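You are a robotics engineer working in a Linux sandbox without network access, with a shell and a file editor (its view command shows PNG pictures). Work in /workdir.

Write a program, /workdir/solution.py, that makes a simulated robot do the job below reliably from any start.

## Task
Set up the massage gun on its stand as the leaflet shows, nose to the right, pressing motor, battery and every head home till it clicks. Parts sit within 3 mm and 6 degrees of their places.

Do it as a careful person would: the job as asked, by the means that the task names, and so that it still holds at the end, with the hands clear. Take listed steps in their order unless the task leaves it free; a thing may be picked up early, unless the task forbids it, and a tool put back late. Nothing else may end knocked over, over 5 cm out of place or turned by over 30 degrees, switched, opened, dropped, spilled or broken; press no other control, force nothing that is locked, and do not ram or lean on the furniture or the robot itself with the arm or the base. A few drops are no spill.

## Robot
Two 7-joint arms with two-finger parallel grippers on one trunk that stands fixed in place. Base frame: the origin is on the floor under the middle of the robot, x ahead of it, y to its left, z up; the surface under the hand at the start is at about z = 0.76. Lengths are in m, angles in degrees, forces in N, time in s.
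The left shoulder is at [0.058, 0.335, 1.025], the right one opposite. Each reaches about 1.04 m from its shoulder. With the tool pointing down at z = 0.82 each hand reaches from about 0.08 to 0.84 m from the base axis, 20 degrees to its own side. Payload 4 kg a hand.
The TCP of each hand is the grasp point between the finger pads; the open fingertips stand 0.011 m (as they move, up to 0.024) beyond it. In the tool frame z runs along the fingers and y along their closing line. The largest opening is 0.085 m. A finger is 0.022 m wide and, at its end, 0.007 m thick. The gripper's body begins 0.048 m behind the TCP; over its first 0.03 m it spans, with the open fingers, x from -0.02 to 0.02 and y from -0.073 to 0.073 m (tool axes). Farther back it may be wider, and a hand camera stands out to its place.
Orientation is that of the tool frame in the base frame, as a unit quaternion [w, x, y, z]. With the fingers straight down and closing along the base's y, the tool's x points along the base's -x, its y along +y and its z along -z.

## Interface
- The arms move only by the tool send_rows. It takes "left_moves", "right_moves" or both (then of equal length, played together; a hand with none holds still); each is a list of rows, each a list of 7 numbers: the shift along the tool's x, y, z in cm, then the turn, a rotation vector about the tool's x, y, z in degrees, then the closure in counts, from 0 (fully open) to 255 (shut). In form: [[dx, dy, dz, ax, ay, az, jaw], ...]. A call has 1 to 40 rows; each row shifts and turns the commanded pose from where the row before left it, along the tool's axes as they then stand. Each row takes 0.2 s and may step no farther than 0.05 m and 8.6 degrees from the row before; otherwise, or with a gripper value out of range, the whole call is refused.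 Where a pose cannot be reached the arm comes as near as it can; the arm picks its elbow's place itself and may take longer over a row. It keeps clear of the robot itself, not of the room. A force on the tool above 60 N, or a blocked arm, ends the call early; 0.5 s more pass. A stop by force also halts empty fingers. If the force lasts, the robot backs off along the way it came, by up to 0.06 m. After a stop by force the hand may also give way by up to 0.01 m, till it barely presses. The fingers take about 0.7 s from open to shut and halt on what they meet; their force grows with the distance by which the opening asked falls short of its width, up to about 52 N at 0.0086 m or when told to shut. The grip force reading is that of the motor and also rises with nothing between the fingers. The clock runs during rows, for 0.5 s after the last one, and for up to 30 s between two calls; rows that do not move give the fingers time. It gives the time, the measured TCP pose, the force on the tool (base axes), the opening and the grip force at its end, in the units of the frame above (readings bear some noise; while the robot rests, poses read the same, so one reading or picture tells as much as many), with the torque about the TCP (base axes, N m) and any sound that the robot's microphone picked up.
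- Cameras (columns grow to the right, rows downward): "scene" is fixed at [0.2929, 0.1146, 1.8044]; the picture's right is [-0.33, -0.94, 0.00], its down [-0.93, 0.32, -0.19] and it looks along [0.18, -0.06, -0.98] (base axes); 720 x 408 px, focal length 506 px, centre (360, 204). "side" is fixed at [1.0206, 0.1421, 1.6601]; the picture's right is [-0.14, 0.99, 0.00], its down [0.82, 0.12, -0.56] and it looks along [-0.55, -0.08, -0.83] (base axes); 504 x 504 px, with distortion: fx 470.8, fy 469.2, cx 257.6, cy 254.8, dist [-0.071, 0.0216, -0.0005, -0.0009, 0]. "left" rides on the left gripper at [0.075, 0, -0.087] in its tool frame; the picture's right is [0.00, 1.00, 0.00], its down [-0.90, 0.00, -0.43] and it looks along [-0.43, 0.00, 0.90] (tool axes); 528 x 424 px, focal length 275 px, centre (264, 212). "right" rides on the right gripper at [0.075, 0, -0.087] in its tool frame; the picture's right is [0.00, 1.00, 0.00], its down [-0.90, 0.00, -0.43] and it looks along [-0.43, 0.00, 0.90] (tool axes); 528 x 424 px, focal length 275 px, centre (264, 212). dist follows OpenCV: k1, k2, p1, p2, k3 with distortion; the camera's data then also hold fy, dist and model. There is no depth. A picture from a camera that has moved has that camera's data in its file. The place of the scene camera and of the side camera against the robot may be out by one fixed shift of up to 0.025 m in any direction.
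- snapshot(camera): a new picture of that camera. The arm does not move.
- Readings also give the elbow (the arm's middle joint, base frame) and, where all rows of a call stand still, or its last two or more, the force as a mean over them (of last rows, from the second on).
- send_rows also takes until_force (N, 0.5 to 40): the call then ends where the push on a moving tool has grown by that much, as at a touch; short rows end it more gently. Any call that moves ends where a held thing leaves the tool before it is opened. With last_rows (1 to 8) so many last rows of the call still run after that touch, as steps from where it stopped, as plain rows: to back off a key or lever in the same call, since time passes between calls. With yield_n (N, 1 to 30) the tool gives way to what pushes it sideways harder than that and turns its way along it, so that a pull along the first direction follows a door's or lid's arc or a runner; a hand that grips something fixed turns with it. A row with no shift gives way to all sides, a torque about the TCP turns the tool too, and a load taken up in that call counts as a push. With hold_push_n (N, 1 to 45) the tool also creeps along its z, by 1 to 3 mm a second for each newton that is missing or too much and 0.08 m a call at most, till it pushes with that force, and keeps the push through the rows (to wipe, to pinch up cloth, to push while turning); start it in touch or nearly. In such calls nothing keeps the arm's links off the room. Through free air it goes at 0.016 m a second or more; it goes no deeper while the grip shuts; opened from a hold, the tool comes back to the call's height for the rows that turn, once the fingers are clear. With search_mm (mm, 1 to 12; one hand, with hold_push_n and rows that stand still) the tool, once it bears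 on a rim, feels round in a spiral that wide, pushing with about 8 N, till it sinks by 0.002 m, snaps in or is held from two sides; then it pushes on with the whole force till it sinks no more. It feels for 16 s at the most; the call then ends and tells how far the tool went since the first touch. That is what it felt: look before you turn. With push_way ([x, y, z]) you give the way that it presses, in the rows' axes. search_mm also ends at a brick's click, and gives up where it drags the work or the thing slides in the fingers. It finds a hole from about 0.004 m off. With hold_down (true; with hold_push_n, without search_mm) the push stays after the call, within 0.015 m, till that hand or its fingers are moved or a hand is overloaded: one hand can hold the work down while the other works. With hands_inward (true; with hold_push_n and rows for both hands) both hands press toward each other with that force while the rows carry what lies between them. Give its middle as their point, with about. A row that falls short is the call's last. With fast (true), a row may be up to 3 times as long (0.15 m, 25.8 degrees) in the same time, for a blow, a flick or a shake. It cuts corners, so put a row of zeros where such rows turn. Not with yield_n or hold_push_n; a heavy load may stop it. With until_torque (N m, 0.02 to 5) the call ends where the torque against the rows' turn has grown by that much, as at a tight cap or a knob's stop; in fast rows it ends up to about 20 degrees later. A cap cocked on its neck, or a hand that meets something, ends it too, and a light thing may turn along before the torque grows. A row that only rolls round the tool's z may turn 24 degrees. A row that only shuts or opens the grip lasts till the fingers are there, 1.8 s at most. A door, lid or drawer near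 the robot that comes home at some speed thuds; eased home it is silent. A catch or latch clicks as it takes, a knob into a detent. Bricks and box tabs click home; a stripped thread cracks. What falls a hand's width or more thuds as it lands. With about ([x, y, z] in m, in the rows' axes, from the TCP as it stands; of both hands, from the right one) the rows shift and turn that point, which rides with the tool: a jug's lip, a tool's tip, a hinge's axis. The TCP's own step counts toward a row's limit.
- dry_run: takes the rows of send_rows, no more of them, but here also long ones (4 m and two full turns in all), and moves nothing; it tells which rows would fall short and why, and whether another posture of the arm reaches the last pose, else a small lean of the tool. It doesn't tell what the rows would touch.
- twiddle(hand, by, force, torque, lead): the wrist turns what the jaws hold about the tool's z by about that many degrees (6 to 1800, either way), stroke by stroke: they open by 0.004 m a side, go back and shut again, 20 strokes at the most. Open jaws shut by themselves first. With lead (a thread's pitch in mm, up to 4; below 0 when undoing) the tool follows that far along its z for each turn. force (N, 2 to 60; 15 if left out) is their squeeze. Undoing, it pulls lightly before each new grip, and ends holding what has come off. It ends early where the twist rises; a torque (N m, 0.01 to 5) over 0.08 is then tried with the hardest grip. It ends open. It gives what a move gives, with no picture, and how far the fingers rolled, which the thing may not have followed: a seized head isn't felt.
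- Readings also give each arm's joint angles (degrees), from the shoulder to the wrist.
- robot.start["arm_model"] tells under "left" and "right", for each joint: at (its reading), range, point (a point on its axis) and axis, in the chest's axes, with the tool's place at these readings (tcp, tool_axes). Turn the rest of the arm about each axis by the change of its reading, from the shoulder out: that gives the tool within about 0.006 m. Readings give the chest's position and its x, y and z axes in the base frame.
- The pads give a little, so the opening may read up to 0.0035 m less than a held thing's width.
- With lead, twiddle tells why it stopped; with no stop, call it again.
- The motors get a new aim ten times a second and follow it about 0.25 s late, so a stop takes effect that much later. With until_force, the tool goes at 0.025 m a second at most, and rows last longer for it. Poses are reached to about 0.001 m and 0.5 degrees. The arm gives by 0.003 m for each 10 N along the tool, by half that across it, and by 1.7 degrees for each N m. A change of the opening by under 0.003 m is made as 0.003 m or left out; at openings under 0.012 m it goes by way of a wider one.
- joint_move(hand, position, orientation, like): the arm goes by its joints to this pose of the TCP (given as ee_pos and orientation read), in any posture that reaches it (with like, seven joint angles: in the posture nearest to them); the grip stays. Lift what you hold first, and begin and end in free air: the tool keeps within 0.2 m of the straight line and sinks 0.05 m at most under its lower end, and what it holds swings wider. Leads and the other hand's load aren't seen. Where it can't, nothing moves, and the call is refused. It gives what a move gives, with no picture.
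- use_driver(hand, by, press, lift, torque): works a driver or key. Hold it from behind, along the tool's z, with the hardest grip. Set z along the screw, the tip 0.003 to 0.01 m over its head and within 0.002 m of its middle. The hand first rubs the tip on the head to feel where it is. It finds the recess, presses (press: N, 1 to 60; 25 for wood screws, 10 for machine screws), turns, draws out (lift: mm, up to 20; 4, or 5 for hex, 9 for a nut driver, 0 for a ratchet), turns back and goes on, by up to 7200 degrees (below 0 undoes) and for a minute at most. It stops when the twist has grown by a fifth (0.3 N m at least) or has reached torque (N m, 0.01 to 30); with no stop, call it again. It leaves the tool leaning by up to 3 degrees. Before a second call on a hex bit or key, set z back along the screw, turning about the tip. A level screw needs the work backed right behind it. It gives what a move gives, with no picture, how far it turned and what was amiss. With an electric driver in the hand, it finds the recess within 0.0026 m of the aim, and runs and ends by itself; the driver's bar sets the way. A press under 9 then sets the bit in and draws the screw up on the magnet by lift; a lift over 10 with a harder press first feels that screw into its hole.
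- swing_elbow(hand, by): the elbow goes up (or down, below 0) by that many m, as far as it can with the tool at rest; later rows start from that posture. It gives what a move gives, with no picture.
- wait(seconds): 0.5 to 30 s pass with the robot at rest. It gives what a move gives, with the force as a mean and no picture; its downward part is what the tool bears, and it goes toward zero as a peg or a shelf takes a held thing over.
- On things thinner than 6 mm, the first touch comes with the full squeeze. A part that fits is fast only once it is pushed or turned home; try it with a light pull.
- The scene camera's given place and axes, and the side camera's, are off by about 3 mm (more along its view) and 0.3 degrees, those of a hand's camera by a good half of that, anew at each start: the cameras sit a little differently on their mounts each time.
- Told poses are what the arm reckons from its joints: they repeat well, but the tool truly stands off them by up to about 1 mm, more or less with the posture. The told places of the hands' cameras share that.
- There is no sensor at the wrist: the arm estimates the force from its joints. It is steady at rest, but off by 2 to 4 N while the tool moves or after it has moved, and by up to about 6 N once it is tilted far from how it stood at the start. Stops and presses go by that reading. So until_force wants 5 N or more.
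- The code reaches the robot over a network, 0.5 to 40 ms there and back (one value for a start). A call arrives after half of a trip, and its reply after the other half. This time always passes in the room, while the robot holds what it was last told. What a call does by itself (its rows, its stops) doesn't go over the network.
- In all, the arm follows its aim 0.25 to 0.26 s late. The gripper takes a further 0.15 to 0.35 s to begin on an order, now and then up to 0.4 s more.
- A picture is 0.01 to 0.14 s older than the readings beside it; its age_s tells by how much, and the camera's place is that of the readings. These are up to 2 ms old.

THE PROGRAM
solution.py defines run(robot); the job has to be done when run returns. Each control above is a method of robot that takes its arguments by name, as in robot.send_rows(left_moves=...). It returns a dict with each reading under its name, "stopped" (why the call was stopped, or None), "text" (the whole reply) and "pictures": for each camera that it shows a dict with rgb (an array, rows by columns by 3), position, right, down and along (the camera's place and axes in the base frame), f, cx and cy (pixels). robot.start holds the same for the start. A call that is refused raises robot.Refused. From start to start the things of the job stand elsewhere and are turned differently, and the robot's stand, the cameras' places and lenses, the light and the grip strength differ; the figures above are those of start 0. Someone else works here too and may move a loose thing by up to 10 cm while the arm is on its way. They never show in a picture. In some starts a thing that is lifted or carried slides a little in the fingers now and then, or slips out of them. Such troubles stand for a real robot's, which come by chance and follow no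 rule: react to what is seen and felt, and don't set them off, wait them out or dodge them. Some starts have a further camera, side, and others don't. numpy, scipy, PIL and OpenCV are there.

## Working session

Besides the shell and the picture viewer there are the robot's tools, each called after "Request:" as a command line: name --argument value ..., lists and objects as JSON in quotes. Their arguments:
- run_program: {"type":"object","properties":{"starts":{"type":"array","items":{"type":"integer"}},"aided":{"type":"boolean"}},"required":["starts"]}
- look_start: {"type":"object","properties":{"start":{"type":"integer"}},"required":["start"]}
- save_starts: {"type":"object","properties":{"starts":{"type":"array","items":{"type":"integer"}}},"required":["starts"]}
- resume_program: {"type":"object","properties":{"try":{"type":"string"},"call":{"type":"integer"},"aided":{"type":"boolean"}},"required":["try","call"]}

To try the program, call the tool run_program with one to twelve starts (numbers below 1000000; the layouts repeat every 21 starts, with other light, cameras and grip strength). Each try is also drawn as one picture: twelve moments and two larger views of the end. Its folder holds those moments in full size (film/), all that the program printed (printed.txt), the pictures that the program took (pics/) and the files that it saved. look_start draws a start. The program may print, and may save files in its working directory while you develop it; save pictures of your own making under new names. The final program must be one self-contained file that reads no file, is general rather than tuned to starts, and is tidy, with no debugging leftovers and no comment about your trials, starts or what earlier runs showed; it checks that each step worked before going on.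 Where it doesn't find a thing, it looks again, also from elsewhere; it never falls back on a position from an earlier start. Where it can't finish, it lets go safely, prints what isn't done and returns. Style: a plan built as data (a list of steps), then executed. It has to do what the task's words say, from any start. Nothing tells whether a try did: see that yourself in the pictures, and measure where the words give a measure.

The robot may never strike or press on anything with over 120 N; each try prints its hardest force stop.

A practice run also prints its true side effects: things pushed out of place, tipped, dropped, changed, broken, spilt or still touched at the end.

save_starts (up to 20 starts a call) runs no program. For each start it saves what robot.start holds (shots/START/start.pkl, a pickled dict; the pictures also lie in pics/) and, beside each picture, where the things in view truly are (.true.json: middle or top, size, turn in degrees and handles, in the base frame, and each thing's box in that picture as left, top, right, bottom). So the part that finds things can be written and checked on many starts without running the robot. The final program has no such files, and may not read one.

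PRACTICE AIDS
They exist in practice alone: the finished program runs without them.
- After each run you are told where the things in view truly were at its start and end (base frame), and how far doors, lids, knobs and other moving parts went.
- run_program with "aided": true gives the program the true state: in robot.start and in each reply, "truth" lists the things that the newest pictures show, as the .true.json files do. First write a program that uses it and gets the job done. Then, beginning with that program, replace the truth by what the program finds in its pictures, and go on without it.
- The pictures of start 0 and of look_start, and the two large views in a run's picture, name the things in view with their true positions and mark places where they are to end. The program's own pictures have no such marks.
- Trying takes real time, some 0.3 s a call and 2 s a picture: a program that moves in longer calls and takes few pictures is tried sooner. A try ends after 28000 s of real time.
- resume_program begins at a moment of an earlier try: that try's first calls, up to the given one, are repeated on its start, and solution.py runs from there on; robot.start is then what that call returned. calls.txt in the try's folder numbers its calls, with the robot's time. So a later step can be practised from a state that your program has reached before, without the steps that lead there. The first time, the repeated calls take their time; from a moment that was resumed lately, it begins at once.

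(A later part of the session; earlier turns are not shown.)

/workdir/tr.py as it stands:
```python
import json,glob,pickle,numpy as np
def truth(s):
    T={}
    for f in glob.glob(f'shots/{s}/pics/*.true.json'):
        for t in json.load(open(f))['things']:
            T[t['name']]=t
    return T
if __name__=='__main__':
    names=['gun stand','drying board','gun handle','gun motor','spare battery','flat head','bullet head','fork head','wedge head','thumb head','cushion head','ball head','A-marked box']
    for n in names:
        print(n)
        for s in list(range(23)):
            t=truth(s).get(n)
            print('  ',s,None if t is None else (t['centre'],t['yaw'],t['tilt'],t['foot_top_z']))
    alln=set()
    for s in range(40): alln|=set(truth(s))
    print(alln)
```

```bash
cd /workdir; python3 -c "
import pickle,cv2,numpy as np
from tr import truth
np.set_printoptions(precision=3,suppress=True,linewidth=200)
ims=[]
for s in range(40):
    d=pickle.load(open(f'shots/{s}/start.pkl','rb'))
    print(s,list(d['pictures']),d['left_ee_pos'],d['left_orientation'],d['right_ee_pos'],d['right_orientation'],d['chest position'],d['pictures']['scene']['position'],d['pictures']['scene']['f'],d['pictures']['left']['f'],d['pictures']['right']['f'])
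for s in range(21):
    t=truth(s).get('massage gun leaflet')
    if t: print(s,t)
for s in range(21):
    d=pickle.load(open(f'shots/{s}/start.pkl','rb'))
    print(s,d['left_joint angles'],d['right_joint angles'], d['left_elbow'], d['right_elbow'])
"
```

```text
0 ['scene', 'right', 'left', 'side'] [0.4596, 0.2904, 1.03] [0.001, 0.0, 1.0, 0.001] [0.5132, -0.1803, 1.0271] [0.0, 0.001, 1.0, 0.0] [-0.0001, -0.0001, 1.0249] [0.293 0.115 1.804] 506.5 275.1 275.1
1 ['scene', 'right', 'left', 'side'] [0.4828, 0.248, 1.0594] [0.0, 0.001, 1.0, 0.001] [0.4416, -0.1298, 1.0436] [0.0, 0.0, 1.0, -0.001] [-0.0001, 0.0001, 1.0248] [ 0.182 -0.284  2.115] 560.5 275.1 275.1
2 ['scene', 'right', 'left', 'side'] [0.4338, 0.1521, 1.1228] [-0.001, -0.001, 1.0, 0.0] [0.512, -0.1818, 1.0392] [0.0, 0.0, 1.0, 0.0] [-0.0, 0.0001, 1.0249] [0.791 0.11  1.778] 391.2 275.1 275.1
3 ['scene', 'right', 'left', 'side'] [0.4467, 0.6049, 1.0725] [0.0, 0.0, 1.0, 0.0] [0.4516, -0.3021, 1.0922] [0.0, 0.0, 1.0, 0.0] [-0.0003, 0.0001, 1.0249] [0.113 0.24  2.283] 560.5 275.1 275.1
4 ['scene', 'right', 'left', 'side'] [0.495, 0.2248, 1.0251] [-0.001, 0.0, 1.0, 0.0] [0.4355, -0.1469, 1.0624] [-0.001, 0.002, 1.0, 0.0] [-0.0001, -0.0, 1.0247] [ 0.293 -0.181  1.809] 555.7 275.1 275.1
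5 ['scene', 'right', 'left', 'side'] [0.4296, 0.1632, 1.0876] [0.0, 0.0, 1.0, 0.0] [0.4441, -0.1199, 1.1136] [0.001, 0.001, 1.0, 0.0] [-0.0, -0.0001, 1.0247] [ 0.732 -0.103  1.823] 488.7 275.1 275.1
6 ['scene', 'right', 'left', 'side'] [0.3176, 0.5631, 1.0767] [0.0, 0.0, 1.0, 0.0] [0.3036, -0.5764, 1.1131] [0.0, 0.0, 1.0, 0.0] [0.0, 0.0, 1.0247] [ 0.371 -0.011  2.021] 560.5 275.1 275.1
7 ['scene', 'right', 'left', 'side'] [0.4338, 0.1524, 1.1034] [0.0, 0.0, 1.0, 0.0] [0.4238, -0.1796, 1.1079] [0.001, -0.001, 1.0, 0.0] [0.0, -0.0, 1.0247] [ 0.774 -0.253  1.801] 376.7 275.1 275.1
8 ['scene', 'right', 'left', 'side'] [0.2853, 0.5965, 1.1212] [0.0, -0.002, 1.0, -0.001] [0.4378, -0.6159, 1.0428] [-0.001, -0.001, 1.0, 0.001] [-0.0, -0.0001, 1.0247] [ 0.268 -0.024  2.037] 560.5 275.1 275.1
9 ['scene', 'right', 'left', 'side'] [0.4707, 0.3793, 1.0532] [0.0, 0.0, 1.0, 0.0] [0.519, -0.1614, 1.0289] [0.0, 0.0, 1.0, 0.0] [0.0001, -0.0001, 1.0249] [0.33  0.271 1.811] 464.5 275.1 275.1
10 ['scene', 'right', 'left', 'side'] [0.4558, 0.2954, 1.0305] [0.0, 0.0, 1.0, 0.0] [0.454, -0.5933, 1.0498] [0.0, -0.002, 1.0, 0.0] [0.0001, -0.0001, 1.0248] [ 0.162 -0.399  2.234] 560.5 275.1 275.1
11 ['scene', 'right', 'left', 'side'] [0.4379, 0.1368, 1.124] [0.0, 0.001, 1.0, 0.001] [0.4535, -0.2998, 1.1003] [0.001, 0.001, 1.0, 0.0] [0.0, -0.0001, 1.0248] [0.387 0.012 1.803] 470.0 275.1 275.1
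12 ['scene', 'right', 'left', 'side'] [0.4839, 0.2474, 1.0639] [0.0, 0.0, 1.0, 0.0] [0.428, -0.1688, 1.092] [0.0, 0.0, 1.0, 0.0] [0.0001, -0.0002, 1.0247] [ 0.358 -0.182  1.812] 478.9 275.1 275.1
13 ['scene', 'right', 'left', 'side'] [0.4305, 0.1614, 1.1138] [-0.001, 0.001, 1.0, 0.002] [0.3925, -0.2391, 1.106] [0.001, 0.0, 1.0, 0.002] [-0.0, 0.0001, 1.0247] [ 0.737 -0.028  1.868] 503.1 275.1 275.1
14 ['scene', 'right', 'left', 'side'] [0.4797, 0.2553, 1.0739] [-0.001, 0.001, 1.0, -0.002] [0.4243, -0.1775, 1.1004] [0.002, 0.001, 1.0, 0.0] [-0.0, 0.0001, 1.0248] [0.41  0.025 1.828] 517.0 275.1 275.1
15 ['scene', 'right', 'left', 'side'] [0.4508, 0.3042, 1.0887] [0.001, -0.001, 1.0, 0.0] [0.4515, -0.0873, 1.0726] [0.0, 0.0, 1.0, 0.0] [-0.0, 0.0, 1.0247] [0.601 0.351 1.823] 362.9 275.1 275.1
16 ['scene', 'right', 'left', 'side'] [0.5033, 0.2056, 1.0327] [0.0, 0.0, 1.0, 0.0] [0.4226, -0.182, 1.089] [0.0, 0.001, 1.0, 0.001] [-0.0001, -0.0, 1.0248] [ 0.701 -0.002  1.868] 551.1 275.1 275.1
17 ['scene', 'right', 'left', 'side'] [0.4759, 0.262, 1.0248] [0.0, 0.0, 1.0, 0.0] [0.4234, -0.1798, 1.0768] [0.0, 0.0, 1.0, 0.001] [0.0, -0.0001, 1.0248] [ 0.157 -0.343  2.115] 560.5 275.1 275.1
18 ['scene', 'right', 'left', 'side'] [0.5052, 0.201, 1.0446] [0.001, 0.0, 1.0, 0.0] [0.5022, -0.208, 1.0444] [0.001, 0.002, 1.0, 0.001] [-0.0002, 0.0001, 1.0248] [ 0.132 -0.376  2.138] 560.5 275.1 275.1
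19 ['scene', 'right', 'left', 'side'] [0.3085, 0.5729, 1.109] [0.0, 0.0, 1.0, 0.0] [0.3148, -0.5675, 1.074] [0.0, -0.001, 1.0, 0.0] [0.0, 0.0001, 1.0247] [ 0.209 -0.185  1.946] 494.6 275.1 275.1
20 ['scene', 'right', 'left', 'side'] [0.4221, 0.182, 1.127] [0.0, 0.0, 1.0, 0.0] [0.4293, -0.1643, 1.123] [0.0, 0.0, 1.0, 0.0] [-0.0, 0.0, 1.0247] [0.4   0.133 1.808] 560.5 275.1 275.1
21 ['scene', 'right', 'left', 'side'] [0.3938, 0.2368, 1.1272] [0.001, 0.002, 1.0, 0.0] [0.4327, -0.1565, 1.0975] [0.0, 0.001, 1.0, 0.0] [0.0, -0.0, 1.0248] [ 0.789 -0.083  1.776] 437.1 275.1 275.1
22 ['scene', 'right', 'left', 'side'] [0.3948, 0.2349, 1.0976] [0.0, 0.002, 1.0, 0.001] [0.42, -0.1853, 1.093] [0.001, 0.0, 1.0, 0.002] [0.0001, -0.0001, 1.0248] [0.249 0.117 1.789] 527.5 275.1 275.1
23 ['scene', 'right', 'left', 'side'] [0.4063, 0.2157, 1.1038] [0.0, 0.0, 1.0, 0.001] [0.439, -0.1376, 1.1256] [0.002, 0.001, 1.0, 0.0] [0.0001, 0.0001, 1.0249] [0.638 0.038 1.827] 403.1 275.1 275.1
24 ['scene', 'right', 'left', 'side'] [0.4398, 0.1349, 1.0791] [0.0, 0.003, 1.0, 0.0] [0.3525, -0.6985, 1.0304] [0.001, -0.002, 1.0, -0.001] [-0.0001, 0.0, 1.0248] [ 0.586 -0.13   1.931] 499.8 275.1 275.1
25 ['scene', 'right', 'left', 'side'] [0.49, 0.2362, 1.0303] [0.001, 0.0, 1.0, 0.0] [0.4746, -0.2664, 1.0811] [0.0, 0.002, 1.0, 0.0] [0.0001, -0.0001, 1.0249] [0.306 0.032 1.832] 501.5 275.1 275.1
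26 ['scene', 'right', 'left', 'side'] [0.4138, 0.2011, 1.1047] [0.0, 0.0, 1.0, 0.0] [0.4167, -0.6417, 1.0415] [0.0, 0.0, 1.0, 0.0] [0.0002, 0.0001, 1.0247] [ 0.146 -0.116  1.897] 507.2 275.1 275.1
27 ['scene', 'right', 'left', 'side'] [0.4275, 0.1687, 1.1105] [0.0, 0.001, 1.0, -0.001] [0.474, -0.2662, 1.0442] [0.001, 0.002, 1.0, 0.001] [0.0001, 0.0002, 1.0247] [ 0.268 -0.01   1.764] 541.1 275.1 275.1
28 ['scene', 'right', 'left', 'side'] [0.4404, 0.1318, 1.075] [0.0, 0.0, 1.0, 0.0] [0.4226, -0.1816, 1.1003] [0.001, 0.0, 1.0, 0.001] [0.0, 0.0002, 1.0248] [ 0.811 -0.286  1.781] 445.8 275.1 275.1
29 ['scene', 'right', 'left', 'side'] [0.4649, 0.2803, 1.0272] [0.0, 0.001, 1.0, 0.0] [0.4446, -0.1169, 1.046] [0.0, 0.0, 1.0, 0.0] [-0.0, 0.0, 1.0249] [ 0.424 -0.176  1.818] 377.6 275.1 275.1
30 ['scene', 'right', 'left', 'side'] [0.4976, 0.3809, 1.0388] [0.0, 0.0, 1.0, 0.0] [0.4438, -0.1214, 1.046] [0.0, 0.0, 1.0, 0.0] [-0.0001, 0.0001, 1.025] [0.225 0.188 1.789] 560.5 275.1 275.1
31 ['scene', 'right', 'left', 'side'] [0.4778, 0.2595, 1.0738] [0.0, -0.001, 1.0, 0.0] [0.4543, -0.0739, 1.0921] [0.001, 0.0, 1.0, -0.001] [0.0001, -0.0001, 1.0249] [0.436 0.34  1.81 ] 484.2 275.1 275.1
32 ['scene', 'right', 'left', 'side'] [0.445, 0.1152, 1.1033] [0.0, 0.0, 1.0, 0.0] [0.2773, -0.5995, 1.0811] [0.0, 0.0, 1.0, 0.0] [0.0001, 0.0001, 1.0247] [ 0.347 -0.017  1.872] 560.5 275.1 275.1
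33 ['scene', 'right', 'left', 'side'] [0.4188, 0.1888, 1.129] [0.0, 0.0, 1.0, 0.0] [0.4182, -0.1914, 1.0888] [0.001, 0.001, 1.0, 0.001] [-0.0001, 0.0, 1.0249] [0.388 0.293 1.78 ] 449.6 275.1 275.1
34 ['scene', 'right', 'left', 'side'] [0.4403, 0.1334, 1.0771] [0.0, 0.0, 1.0, 0.0] [0.4133, -0.2015, 1.0954] [0.0, 0.0, 1.0, 0.0] [-0.0001, 0.0002, 1.0248] [ 0.376 -0.311  1.889] 401.8 275.1 275.1
35 ['scene', 'right', 'left', 'side'] [0.4939, 0.2265, 1.04] [0.001, 0.0, 1.0, -0.001] [0.4882, -0.2395, 1.0345] [0.001, 0.001, 1.0, 0.0] [0.0001, -0.0, 1.0248] [ 0.348 -0.042  1.811] 560.5 275.1 275.1
36 ['scene', 'right', 'left', 'side'] [0.5359, 0.3665, 1.0225] [0.001, 0.001, 1.0, 0.0] [0.4513, -0.0859, 1.1082] [0.0, 0.0, 1.0, 0.0] [-0.0, 0.0001, 1.0248] [0.739 0.183 1.828] 436.9 275.1 275.1
37 ['scene', 'right', 'left', 'side'] [0.4136, 0.2022, 1.1192] [0.001, -0.001, 1.0, 0.0] [0.502, -0.2081, 1.0205] [0.0, 0.0, 1.0, 0.0] [0.0, 0.0, 1.0248] [ 0.683 -0.064  1.871] 404.8 275.1 275.1
38 ['scene', 'right', 'left', 'side'] [0.4734, 0.2676, 1.0782] [0.001, 0.0, 1.0, 0.0] [0.4191, -0.1908, 1.1016] [0.001, 0.0, 1.0, 0.0] [0.0001, -0.0003, 1.0248] [ 0.148 -0.285  2.126] 560.5 275.1 275.1
39 ['scene', 'right', 'left', 'side'] [0.4327, 0.1551, 1.086] [0.0, 0.0, 1.0, 0.0] [0.2898, -0.5908, 1.0676] [0.0, 0.0, 1.0, 0.0] [-0.0, 0.0001, 1.0248] [ 0.342 -0.425  1.846] 412.1 275.1 275.1
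4 {'name': 'massage gun leaflet', 'centre': [0.91, 0.213, 0.893], 'size': [0.42, 0.193, 0.265], 'yaw': -90.0, 'tilt': 0, 'foot_top_z': [0.76, 1.025], 'box': [124, 328, 390, 424]}
16 {'name': 'massage gun leaflet', 'centre': [0.874, 0.16, 0.893], 'size': [0.42, 0.193, 0.265], 'yaw': -88.0, 'tilt': 0, 'foot_top_z': [0.76, 1.025], 'box': [135, 304, 383, 424]}
17 {'name': 'massage gun leaflet', 'centre': [0.845, 0.167, 0.893], 'size': [0.42, 0.193, 0.265], 'yaw': -88.0, 'tilt': 0, 'foot_top_z': [0.76, 1.025], 'box': [44, 307, 346, 424]}
0 [-26.8, 19.0, -43.9, 92.3, 13.7, 74.1, 160.7] [-8.6, 30.7, -45.4, 78.1, 21.7, 80.0, 143.5] [0.1759, 0.396, 1.4239] [0.2669, -0.369, 1.389]
1 [-19.4, 22.5, -45.1, 82.8, 16.0, 81.2, 154.2] [0.7, 21.7, -39.0, 85.1, 13.8, 78.0, 139.3] [0.206, 0.3891, 1.415] [0.2119, -0.3349, 1.4171]
2 [7.3, 15.5, -25.1, 75.8, 6.5, 90.2, 148.4] [-9.6, 30.5, -47.3, 76.7, 22.1, 82.1, 143.4] [0.1699, 0.3219, 1.4308] [0.2651, -0.372, 1.3899]
3 [-17.5, 23.6, 28.9, 73.9, -11.2, 85.3, -134.7] [-45.7, 30.2, -82.2, 84.0, 29.9, 91.3, 145.4] [0.2221, 0.3869, 1.4091] [0.1959, -0.4849, 1.3909]
4 [-12.3, 24.9, -38.9, 84.5, 15.7, 76.2, 152.2] [-3.0, 19.6, -40.8, 84.7, 12.7, 80.6, 141.6] [0.2279, 0.3728, 1.4081] [0.1969, -0.3439, 1.4231]
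5 [-3.4, 16.4, -37.5, 83.0, 10.0, 84.0, 146.0] [8.9, 19.5, -29.7, 72.9, 9.6, 89.9, 142.8] [0.175, 0.344, 1.4301] [0.1972, -0.315, 1.422]
6 [-35.0, 5.0, 8.2, 95.5, -0.7, 79.5, -136.6] [-44.4, 4.4, 1.2, 89.5, -0.1, 86.0, -134.3] [0.0881, 0.3558, 1.4441] [0.0791, -0.3568, 1.4442]
7 [3.7, 16.1, -29.7, 79.2, 7.9, 86.7, 147.1] [-13.8, 16.5, -49.4, 81.7, 12.5, 87.4, 145.2] [0.1741, 0.3289, 1.4301] [0.169, -0.3649, 1.4302]
8 [-50.2, 4.8, -0.1, 87.6, -0.1, 87.6, -130.1] [-15.8, 24.9, 33.9, 78.5, -13.7, 80.8, -130.5] [0.079, 0.361, 1.444] [0.2319, -0.385, 1.405]
9 [41.8, 25.7, 73.9, 89.6, -24.8, 83.4, -146.5] [-3.8, 31.2, -41.3, 75.5, 20.3, 80.7, 143.5] [0.207, 0.2119, 1.4011] [0.2732, -0.3509, 1.3869]
10 [-28.6, 18.7, -45.1, 92.9, 13.7, 74.1, 161.2] [-18.1, 23.5, 24.6, 77.5, -9.7, 81.0, -137.4] [0.1709, 0.399, 1.4249] [0.2202, -0.3888, 1.4088]
11 [7.5, 17.4, -28.4, 73.5, 8.3, 91.1, 145.5] [-45.1, 31.4, -84.4, 82.4, 31.4, 93.4, 143.7] [0.183, 0.3201, 1.427] [0.203, -0.4889, 1.3869]
12 [-30.5, 32.0, -70.8, 81.5, 30.1, 87.3, 141.2] [-9.4, 17.2, -45.2, 82.9, 12.1, 84.9, 144.4] [0.2431, 0.4489, 1.3849] [0.177, -0.3569, 1.428]
13 [5.6, 14.6, -25.5, 78.6, 6.3, 88.3, 149.5] [-46.5, 21.0, -85.3, 89.5, 20.8, 88.5, 141.1] [0.164, 0.326, 1.4332] [0.1509, -0.443, 1.42]
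14 [-22.2, 22.1, -47.6, 81.4, 16.0, 83.6, 155.0] [-16.0, 17.8, -53.5, 82.7, 14.3, 86.4, 142.9] [0.2002, 0.3951, 1.4161] [0.1769, -0.372, 1.4271]
15 [-43.9, 24.2, -71.4, 84.9, 22.9, 87.1, 152.8] [16.9, 22.4, -22.8, 75.4, 8.6, 83.8, 140.9] [0.174, 0.4529, 1.4109] [0.2132, -0.2901, 1.4151]
16 [-7.5, 25.7, -36.0, 81.1, 15.1, 78.1, 151.1] [-13.1, 16.0, -47.0, 85.1, 11.6, 83.9, 145.9] [0.2372, 0.3598, 1.406] [0.1669, -0.363, 1.431]
17 [-7.1, 18.4, -22.2, 89.9, 7.1, 73.2, 163.9] [-13.8, 17.0, -48.6, 86.8, 12.8, 81.9, 144.6] [0.1891, 0.3521, 1.4251] [0.173, -0.3661, 1.4291]
18 [-18.7, 33.4, -61.4, 78.4, 29.1, 84.8, 139.0] [-17.3, 30.0, -54.6, 79.5, 24.3, 82.5, 143.3] [0.272, 0.4109, 1.3788] [0.254, -0.399, 1.3919]
19 [-42.7, 4.6, 2.1, 90.1, -0.2, 85.3, -135.2] [-39.4, 5.3, 4.2, 95.7, -0.4, 79.0, -136.3] [0.0809, 0.3571, 1.444] [0.0867, -0.359, 1.444]
20 [-6.9, 13.8, -38.5, 78.8, 8.6, 90.2, 149.3] [-0.7, 15.2, -33.9, 77.3, 8.4, 89.9, 147.8] [0.155, 0.3479, 1.434] [0.1669, -0.3381, 1.4321]
```

View /workdir/runs/003_start11/pics/000_scene.png

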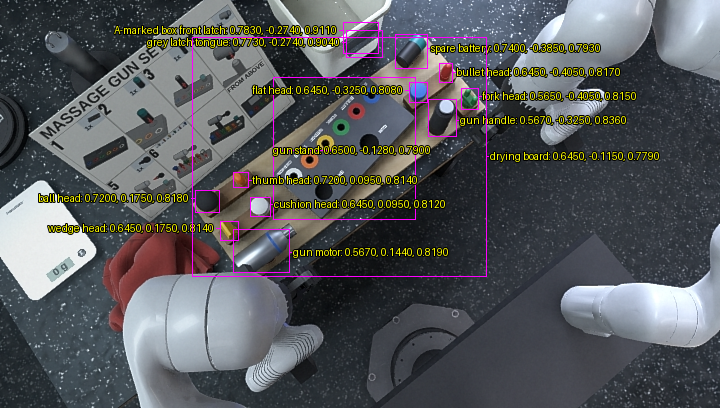

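```bash
cd /workdir; cat > cam.py <<'E'
import numpy as np,cv2
def project(c,P):
    P=np.asarray(P,float)-c['position']
    x=P@c['right'];y=P@c['down'];z=P@c['along']
    x=x/z;y=y/z
    if 'dist' in c:
        k1,k2,p1,p2,k3=c['dist'][:5];r2=x*x+y*y
        rad=1+k1*r2+k2*r2**2+k3*r2**3
        x,y=x*rad+2*p1*x*y+p2*(r2+2*x*x),y*rad+p1*(r2+2*y*y)+2*p2*x*y
    return np.stack([c['cx']+c['f']*x,c['cy']+c.get('fy',c['f'])*y],-1)
def ortho(c,x0,x1,y0,y1,z,res):
    xs=np.arange(x1,x0,-res);ys=np.arange(y1,y0,-res)
    X,Y=np.meshgrid(xs,ys,indexing='ij')
    uv=project(c,np.stack([X,Y,np.full_like(X,z)],-1)).astype(np.float32)
    return cv2.remap(c['rgb'],uv[...,0]-.5,uv[...,1]-.5,cv2.INTER_CUBIC)
E
python3 -c "
import pickle,cv2,numpy as np
from tr import truth
from cam import *
ims=[]
for s in range(21):
    T=truth(s); m=T['cushion head']['centre']
    row=[]
    for ss,c in ((s,'scene'),(s,'side')):
        d=pickle.load(open(f'shots/{ss}/start.pkl','rb'))
        im=ortho(d['pictures'][c],m[0]-.2,m[0]+.3,m[1]-.7,m[1]-.25,0.79,0.0015)[:333,:300,::-1].copy()
        cv2.putText(im,str(s),(5,25),0,0.8,(0,255,255),2)
        row.append(im)
    ims.append(np.hstack(row))
cv2.imwrite('v/a.png',np.vstack([np.hstack(ims[i:i+3]) for i in range(0,12,3)]))
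cv2.imwrite('v/b.png',np.vstack([np.hstack(ims[i:i+3]) for i in range(12,21,3)]))
"
```

```text
(no output)
```

View /workdir/v/a.png

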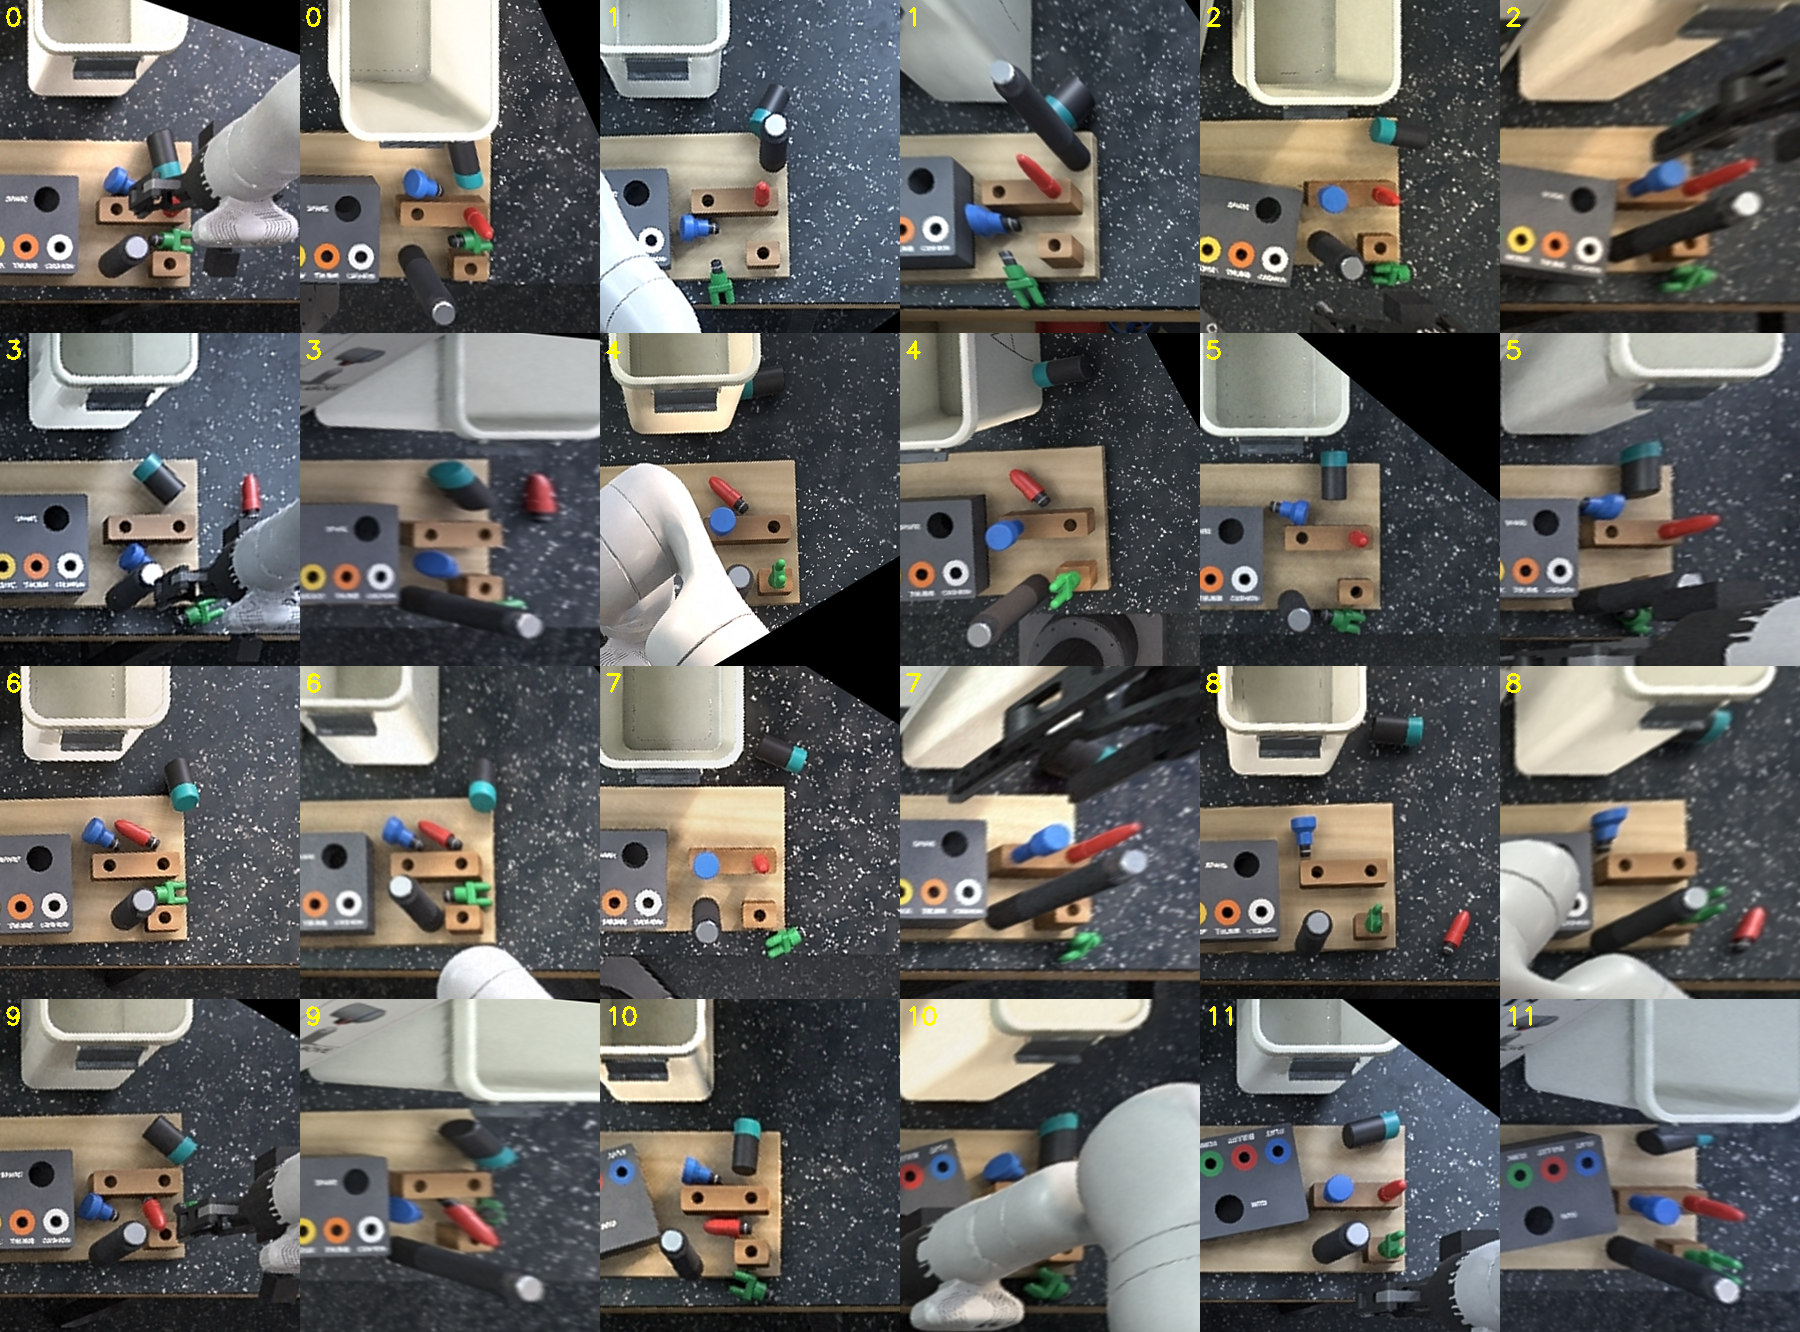

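View /workdir/v/b.png

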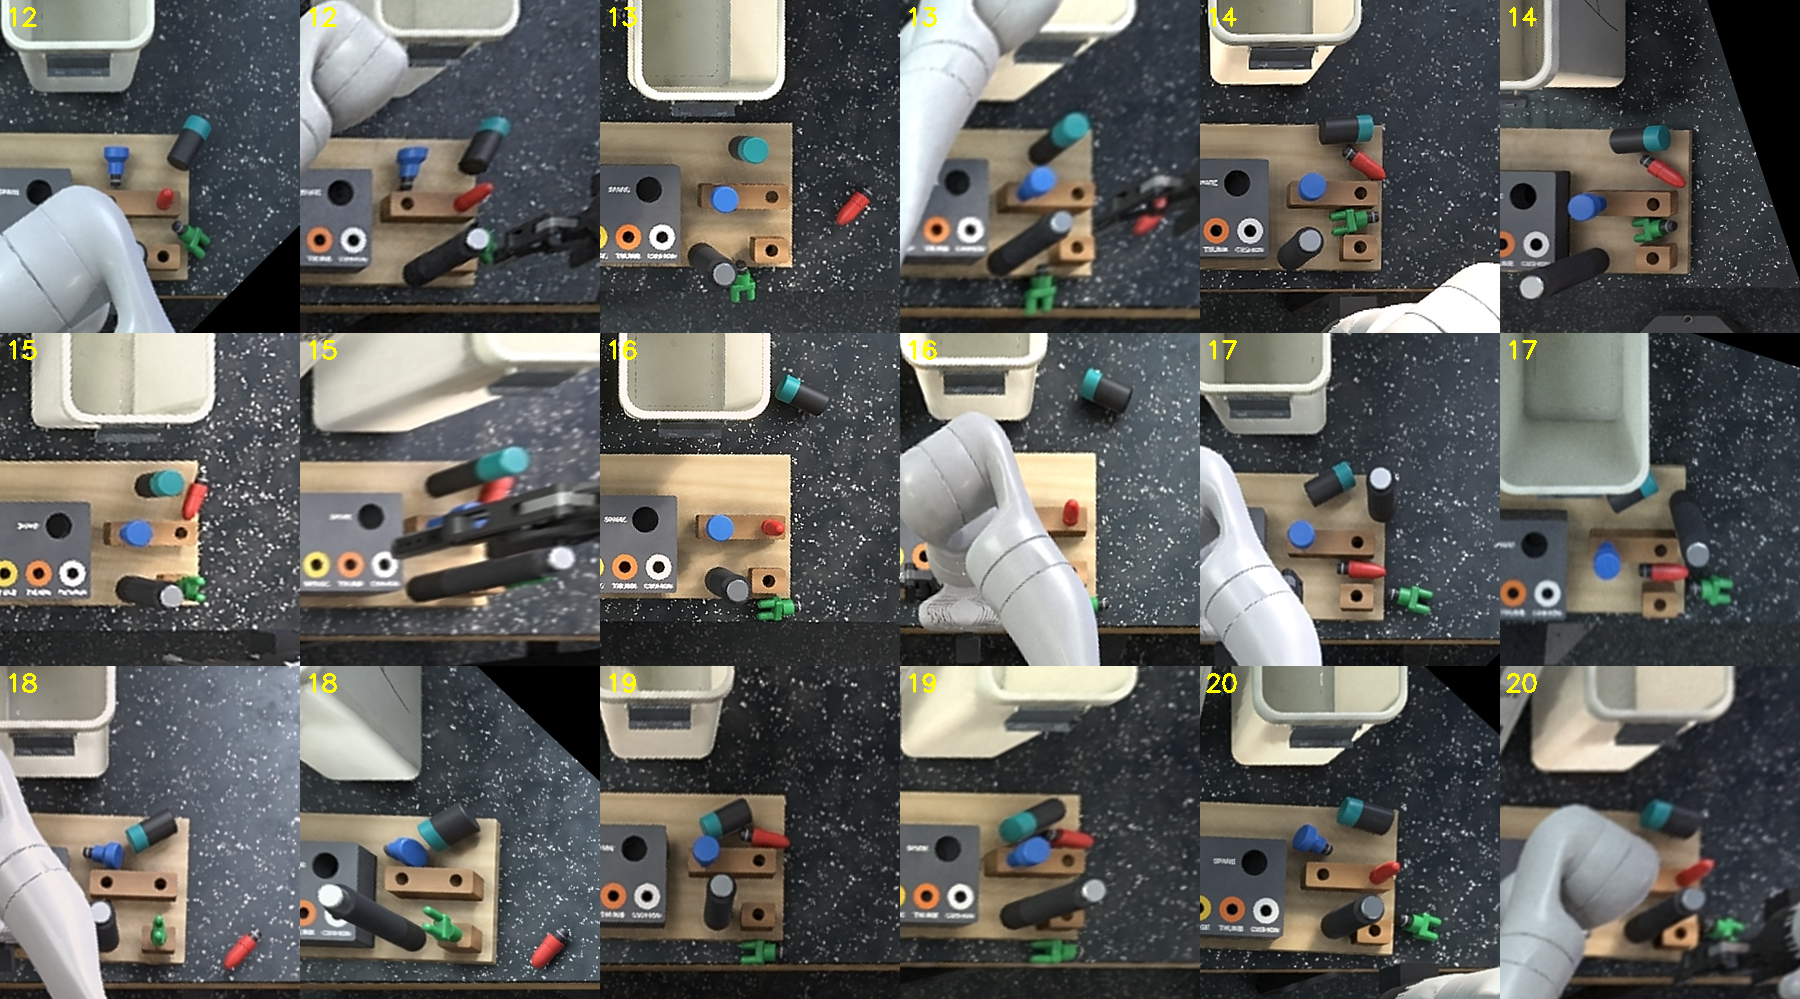

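```bash
cd /workdir; mkdir -p dev; cat > dev/lib0.py <<'E'
import numpy as np, pickle, time
from scipy.spatial.transform import Rotation as Rot
np.set_printoptions(precision=4,suppress=True,linewidth=200)
def q2R(q): return Rot.from_quat([q[1],q[2],q[3],q[0]]).as_matrix()
def R2q(R):
    x,y,z,w=Rot.from_matrix(R).as_quat(); return [w,x,y,z]
def rot(ax,deg): 
    ax=np.asarray(ax,float); return Rot.from_rotvec(ax/np.linalg.norm(ax)*np.radians(deg)).as_matrix()
DOWN=np.diag([-1.,1,-1])
X,Y,Z=np.eye(3)
class Bot:
    def __init__(s,robot):
        s.r=robot; s.last=robot.start; s.jaw={'left':0,'right':0}; s.log=[]
    def pose(s,h): return np.array(s.last[h+'_ee_pos']),q2R(s.last[h+'_orientation'])
    def rows(s,p0,R0,p1,R1,jaw,step=0.04,turn=8):
        rv=Rot.from_matrix(R0.T@R1).as_rotvec()
        n=int(max(1,np.ceil(np.linalg.norm(p1-p0)/step),np.ceil(np.degrees(np.linalg.norm(rv))/turn)))
        out=[];R=R0
        for i in range(n):
            d=R.T@(p1-p0)/n
            out.append([*(d*100),*np.degrees(rv/n),jaw]); R=R@Rot.from_rotvec(rv/n).as_matrix()
        return [[float(v) for v in r] for r in out]
    def go(s,h,p,R,jaw=None,step=0.04,turn=8,**kw):
        if jaw is not None: s.jaw[h]=jaw
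        p=np.array(p,float)
        rows=s.rows(*s.pose(h),p,R,s.jaw[h],step,turn)
        for i in range(0,len(rows),40):
            s.last=s.r.send_rows(**{h+'_moves':rows[i:i+40]},**kw)
        p1,R1=s.pose(h)
        print('go',h,p,'err',(p1-p)*1000,np.degrees(Rot.from_matrix(R1@R.T).as_rotvec()),s.last['stopped'],'t',s.last['time_s'],'F',s.last[h+'_contact_force'],'q',s.last[h+'_joint angles'],list(s.last.get('pictures',{})))
        return s.last
    def grip(s,h,jaw):
        s.jaw[h]=jaw
        s.last=s.r.send_rows(**{h+'_moves':[[0,0,0,0,0,0,jaw]]})
        print('grip',h,jaw,s.last[h+'_width'],s.last[h+'_gripper_force'],s.last['time_s'])
    def snap(s,c,tag=''):
        r=s.r.snapshot(camera=c)
        s.log.append((tag,c,r))
        return r
    def save(s): pickle.dump(s.log,open('log.pkl','wb'))
    def lookat(s,h,target,R,dist):
        along=R@np.array([-0.431,0,0.902])
        cam=np.array(target)-along*dist
        return s.go(h,cam-R@np.array([0.075,0,-0.087]),R)
E
cat > dev/e1.py <<'E'
def run(robot):
    b=Bot(robot)
    T={t['name']:t for t in robot.start['truth']}
    print(robot.start.keys())
    r=b.go('right',[0.45,-0.3,1.05],DOWN)
    print(r['text']); print(r.keys())
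    R=rot(Y,-40)@DOWN
    b.go('left',[0.55,0.2,1.05],R)
    b.lookat('left',[0.797,0.167,0.89],R,0.26); r=b.snap('left','leaf'); print(r['text'],r.keys())
    for y in (0.27,0.07):
        b.lookat('left',[0.82,y,0.95],R,0.15); b.snap('left','leaf')
    for y in (0.02,0.12,0.22,0.31):
        b.lookat('left',[0.785,y,0.86],rot(Y,-30)@DOWN,0.15); b.snap('left','leaf')
    b.go('left',[0.5,0.25,1.05],DOWN)
    for j in (50,100,150,200,230,255,0):
        b.grip('left',j); b.snap('left','jaw%d'%j)
    b.save()
E
cat dev/lib0.py dev/e1.py > solution.py
```

```text
(no output)
```

Request:
run_program --starts '[17]' --aided true

```text
start 17: the program ran to its end; ended at 25 s after 31 calls; force stops 0; side effects: none; picture: runs/004_start17/film.png
truly, at the start (base frame, m): gun stand middle [0.561, -0.012, 0.79], turned -91.0 degrees; gun handle middle [0.638, -0.338, 0.836], turned 135.0 degrees; gun motor middle [0.512, 0.248, 0.819], turned -91.0 degrees; spare battery middle [0.668, -0.261, 0.793], turned -151.0 degrees; flat head middle [0.582, -0.222, 0.808], turned -1.0 degrees; bullet head middle [0.542, -0.308, 0.786], turned -95.0 degrees; fork head middle [0.504, -0.38, 0.771], turned -12.0 degrees; wedge head middle [0.591, 0.278, 0.814], turned -1.0 degrees; thumb head middle [0.664, 0.197, 0.814], turned -1.0 degrees; cushion head middle [0.589, 0.198, 0.812], turned -1.0 degrees; ball head middle [0.666, 0.277, 0.818], turned -1.0 degrees; red gym shorts middle [0.602, 0.466, 0.79], its own corners (two of the hem, then the upper outer ends) [[0.558, 0.353, 0.785], [0.531, 0.468, 0.761], [0.678, 0.502, 0.762], [0.578, 0.332, 0.767]], the middle of its top edge [0.725, 0.431, 0.776], 19% lying open; grey latch tongue middle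 [0.723, -0.174, 0.904], turned to 0.0 degrees (shut 0.0, open 20.0); A-marked box front latch middle [0.733, -0.174, 0.911], turned to 165.0 degrees (shut 0.0, open 165.0); drying board middle [0.586, -0.012, 0.779], turned -91.0 degrees; massage gun leaflet middle [0.845, 0.167, 0.893], turned -88.0 degrees
truly, at the end (base frame, m): gun stand middle [0.561, -0.012, 0.79], turned -91.0 degrees; gun handle middle [0.638, -0.338, 0.836], turned 135.0 degrees; gun motor middle [0.512, 0.248, 0.819], turned -91.0 degrees; spare battery middle [0.668, -0.261, 0.793], turned -151.0 degrees; flat head middle [0.582, -0.222, 0.808], turned -1.0 degrees; bullet head middle [0.542, -0.308, 0.786], turned -95.0 degrees; fork head middle [0.504, -0.38, 0.771], turned -12.0 degrees; wedge head middle [0.591, 0.278, 0.814], turned -1.0 degrees; thumb head middle [0.664, 0.197, 0.814], turned -1.0 degrees; cushion head middle [0.589, 0.198, 0.812], turned -1.0 degrees; ball head middle [0.666, 0.277, 0.818], turned -1.0 degrees; grey latch tongue middle [0.723, -0.174, 0.904], turned to 0.0 degrees (shut 0.0, open 20.0); A-marked box front latch middle [0.733, -0.174, 0.911], turned to 165.0 degrees (shut 0.0, open 165.0); red gym shorts middle [0.602, 0.466, 0.79], its own corners (two of the hem, then the upper outer ends) [[0.558, 0.353, 0.785], [0.531, 0.468, 0.761], [0.678, 0.502, 0.762], [0.578, 0.332, 0.767]], the middle of its top edge [0.725, 0.431, 0.776], 19% lying open; drying board middle [0.586, -0.012, 0.779], turned -91.0 degrees; massage gun leaflet middle [0.845, 0.167, 0.893], turned -88.0 degrees
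truly, parts that move: grey latch tongue turns from 0 (shut) to 20 (open) degrees: 0 at the start, 0 to 0 on the way, 0 at the end; A-marked box front latch turns from 0 (shut) to 165 (open) degrees: 165 at the start, 165 to 165 on the way, 165 at the end; kitchen scale tare button slides from 0 (shut) to 2 (open) mm: -0 at the start, -0 to -0 on the way, -0 at the end
right_width: 0.0852
right_gripper_force: 0.1
right_joint angles: [-30.4, 17.0, -45.5, 91.2, 12.0, 77.0, 163.4]
right_elbow: [0.158, -0.396, 1.429]
right joints allow a turn about the tool's z of: [350.0, -60.0]
chest position: [0.0, -0.0001, 1.0248]
chest axes: [[1.0, 0.0, 0.0], [0.0, 1.0, 0.0], [0.0, 0.0, 1.0]]
dict_keys(['stopped', 'text', 'time_s', 'left_ee_pos', 'left_orientation', 'left_contact_force', 'left_moment', 'left_width', 'left_gripper_force', 'left_joint angles', 'left_elbow', 'right_ee_pos', 'right_orientation', 'right_contact_force', 'right_moment', 'right_width', 'right_gripper_force', 'right_joint angles', 'right_elbow', "right joints allow a turn about the tool's z of", 'chest position', 'chest axes', 'truth', 'pictures'])
go left [0.55 0.2  1.05] err [-0.1  0.  -0.4] [ 0.0392  0.1219 -0.1077] None t 3.0 F [-1.2, -0.5, -2.0] q [7.2, 7.1, -18.5, 112.9, 39.6, 28.7, 125.4] []
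go left [0.6738 0.167  0.9792] err [0.4136 0.     1.0148] [ 0.1469  0.1219 -0.0685] None t 4.3 F [-0.6, 1.7, -1.9] q [15.0, 27.4, -9.1, 98.2, 48.9, 24.0, 118.5] []
taken dict_keys(['stopped', 'text', 'taken', 'truth', 'pictures'])
go left [0.7969 0.27   0.9937] err [ 0.6181  0.4    -0.2528] [-0.1077 -0.1327 -0.0392] None t 5.8 F [-1.0, 0.7, -1.9] q [-7.0, 39.7, -23.9, 76.3, 39.3, 30.7, 145.7] []
go left [0.7969 0.07   0.9937] err [-0.1819  0.9     0.4472] [ 0.0685 -0.2403  0.1469] None t 7.5 F [-0.6, 0.5, 0.0] q [18.1, 46.0, -16.6, 62.0, 44.1, 43.0, 128.8] []
go left [0.7698 0.02   0.907 ] err [-0.9134 -1.2     0.396 ] [-0.1997  0.0929  0.3024] None t 8.8 F [1.2, -0.5, 0.3] q [21.5, 55.1, -19.5, 54.5, 39.9, 50.7, 130.4] []
go left [0.7698 0.12   0.907 ] err [ 1.4866 -0.7    -1.704 ] [ 0.0593  0.3438 -0.2213] None t 10.7 F [0.6, 0.4, -0.3] q [11.2, 49.5, -19.6, 66.9, 38.3, 42.1, 136.0] []
go left [0.7698 0.22   0.907 ] err [-0.0134  1.      1.496 ] [-0.1107 -0.2689 -0.0297] None t 11.9 F [-0.9, 0.8, -1.3] q [-0.7, 45.9, -22.2, 75.1, 38.0, 35.9, 142.7] []
go left [0.7698 0.31   0.907 ] err [-0.8134 -0.8    -0.604 ] [ 0.251  -0.0178 -0.0514] None t 13.2 F [0.8, 1.7, 1.5] q [-11.9, 45.6, -26.3, 77.5, 37.1, 34.0, 151.6] []
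go left [0.5  0.25 1.05] err [0.6 0.6 0. ] [ 0.     -0.3438  0.3438] None t 15.3 F [1.3, 0.1, -0.9] q [-16.4, 23.9, -40.3, 81.4, 15.5, 79.9, 155.5] []
grip left 50 0.0684 0.0 17.1
grip left 100 0.0524 0.1 18.2
grip left 150 0.0352 0.1 19.6
grip left 200 0.0185 0.1 20.7
grip left 230 0.0088 0.0 21.8
grip left 255 0.0 44.4 22.9
grip left 0 0.0852 0.0 24.7
```

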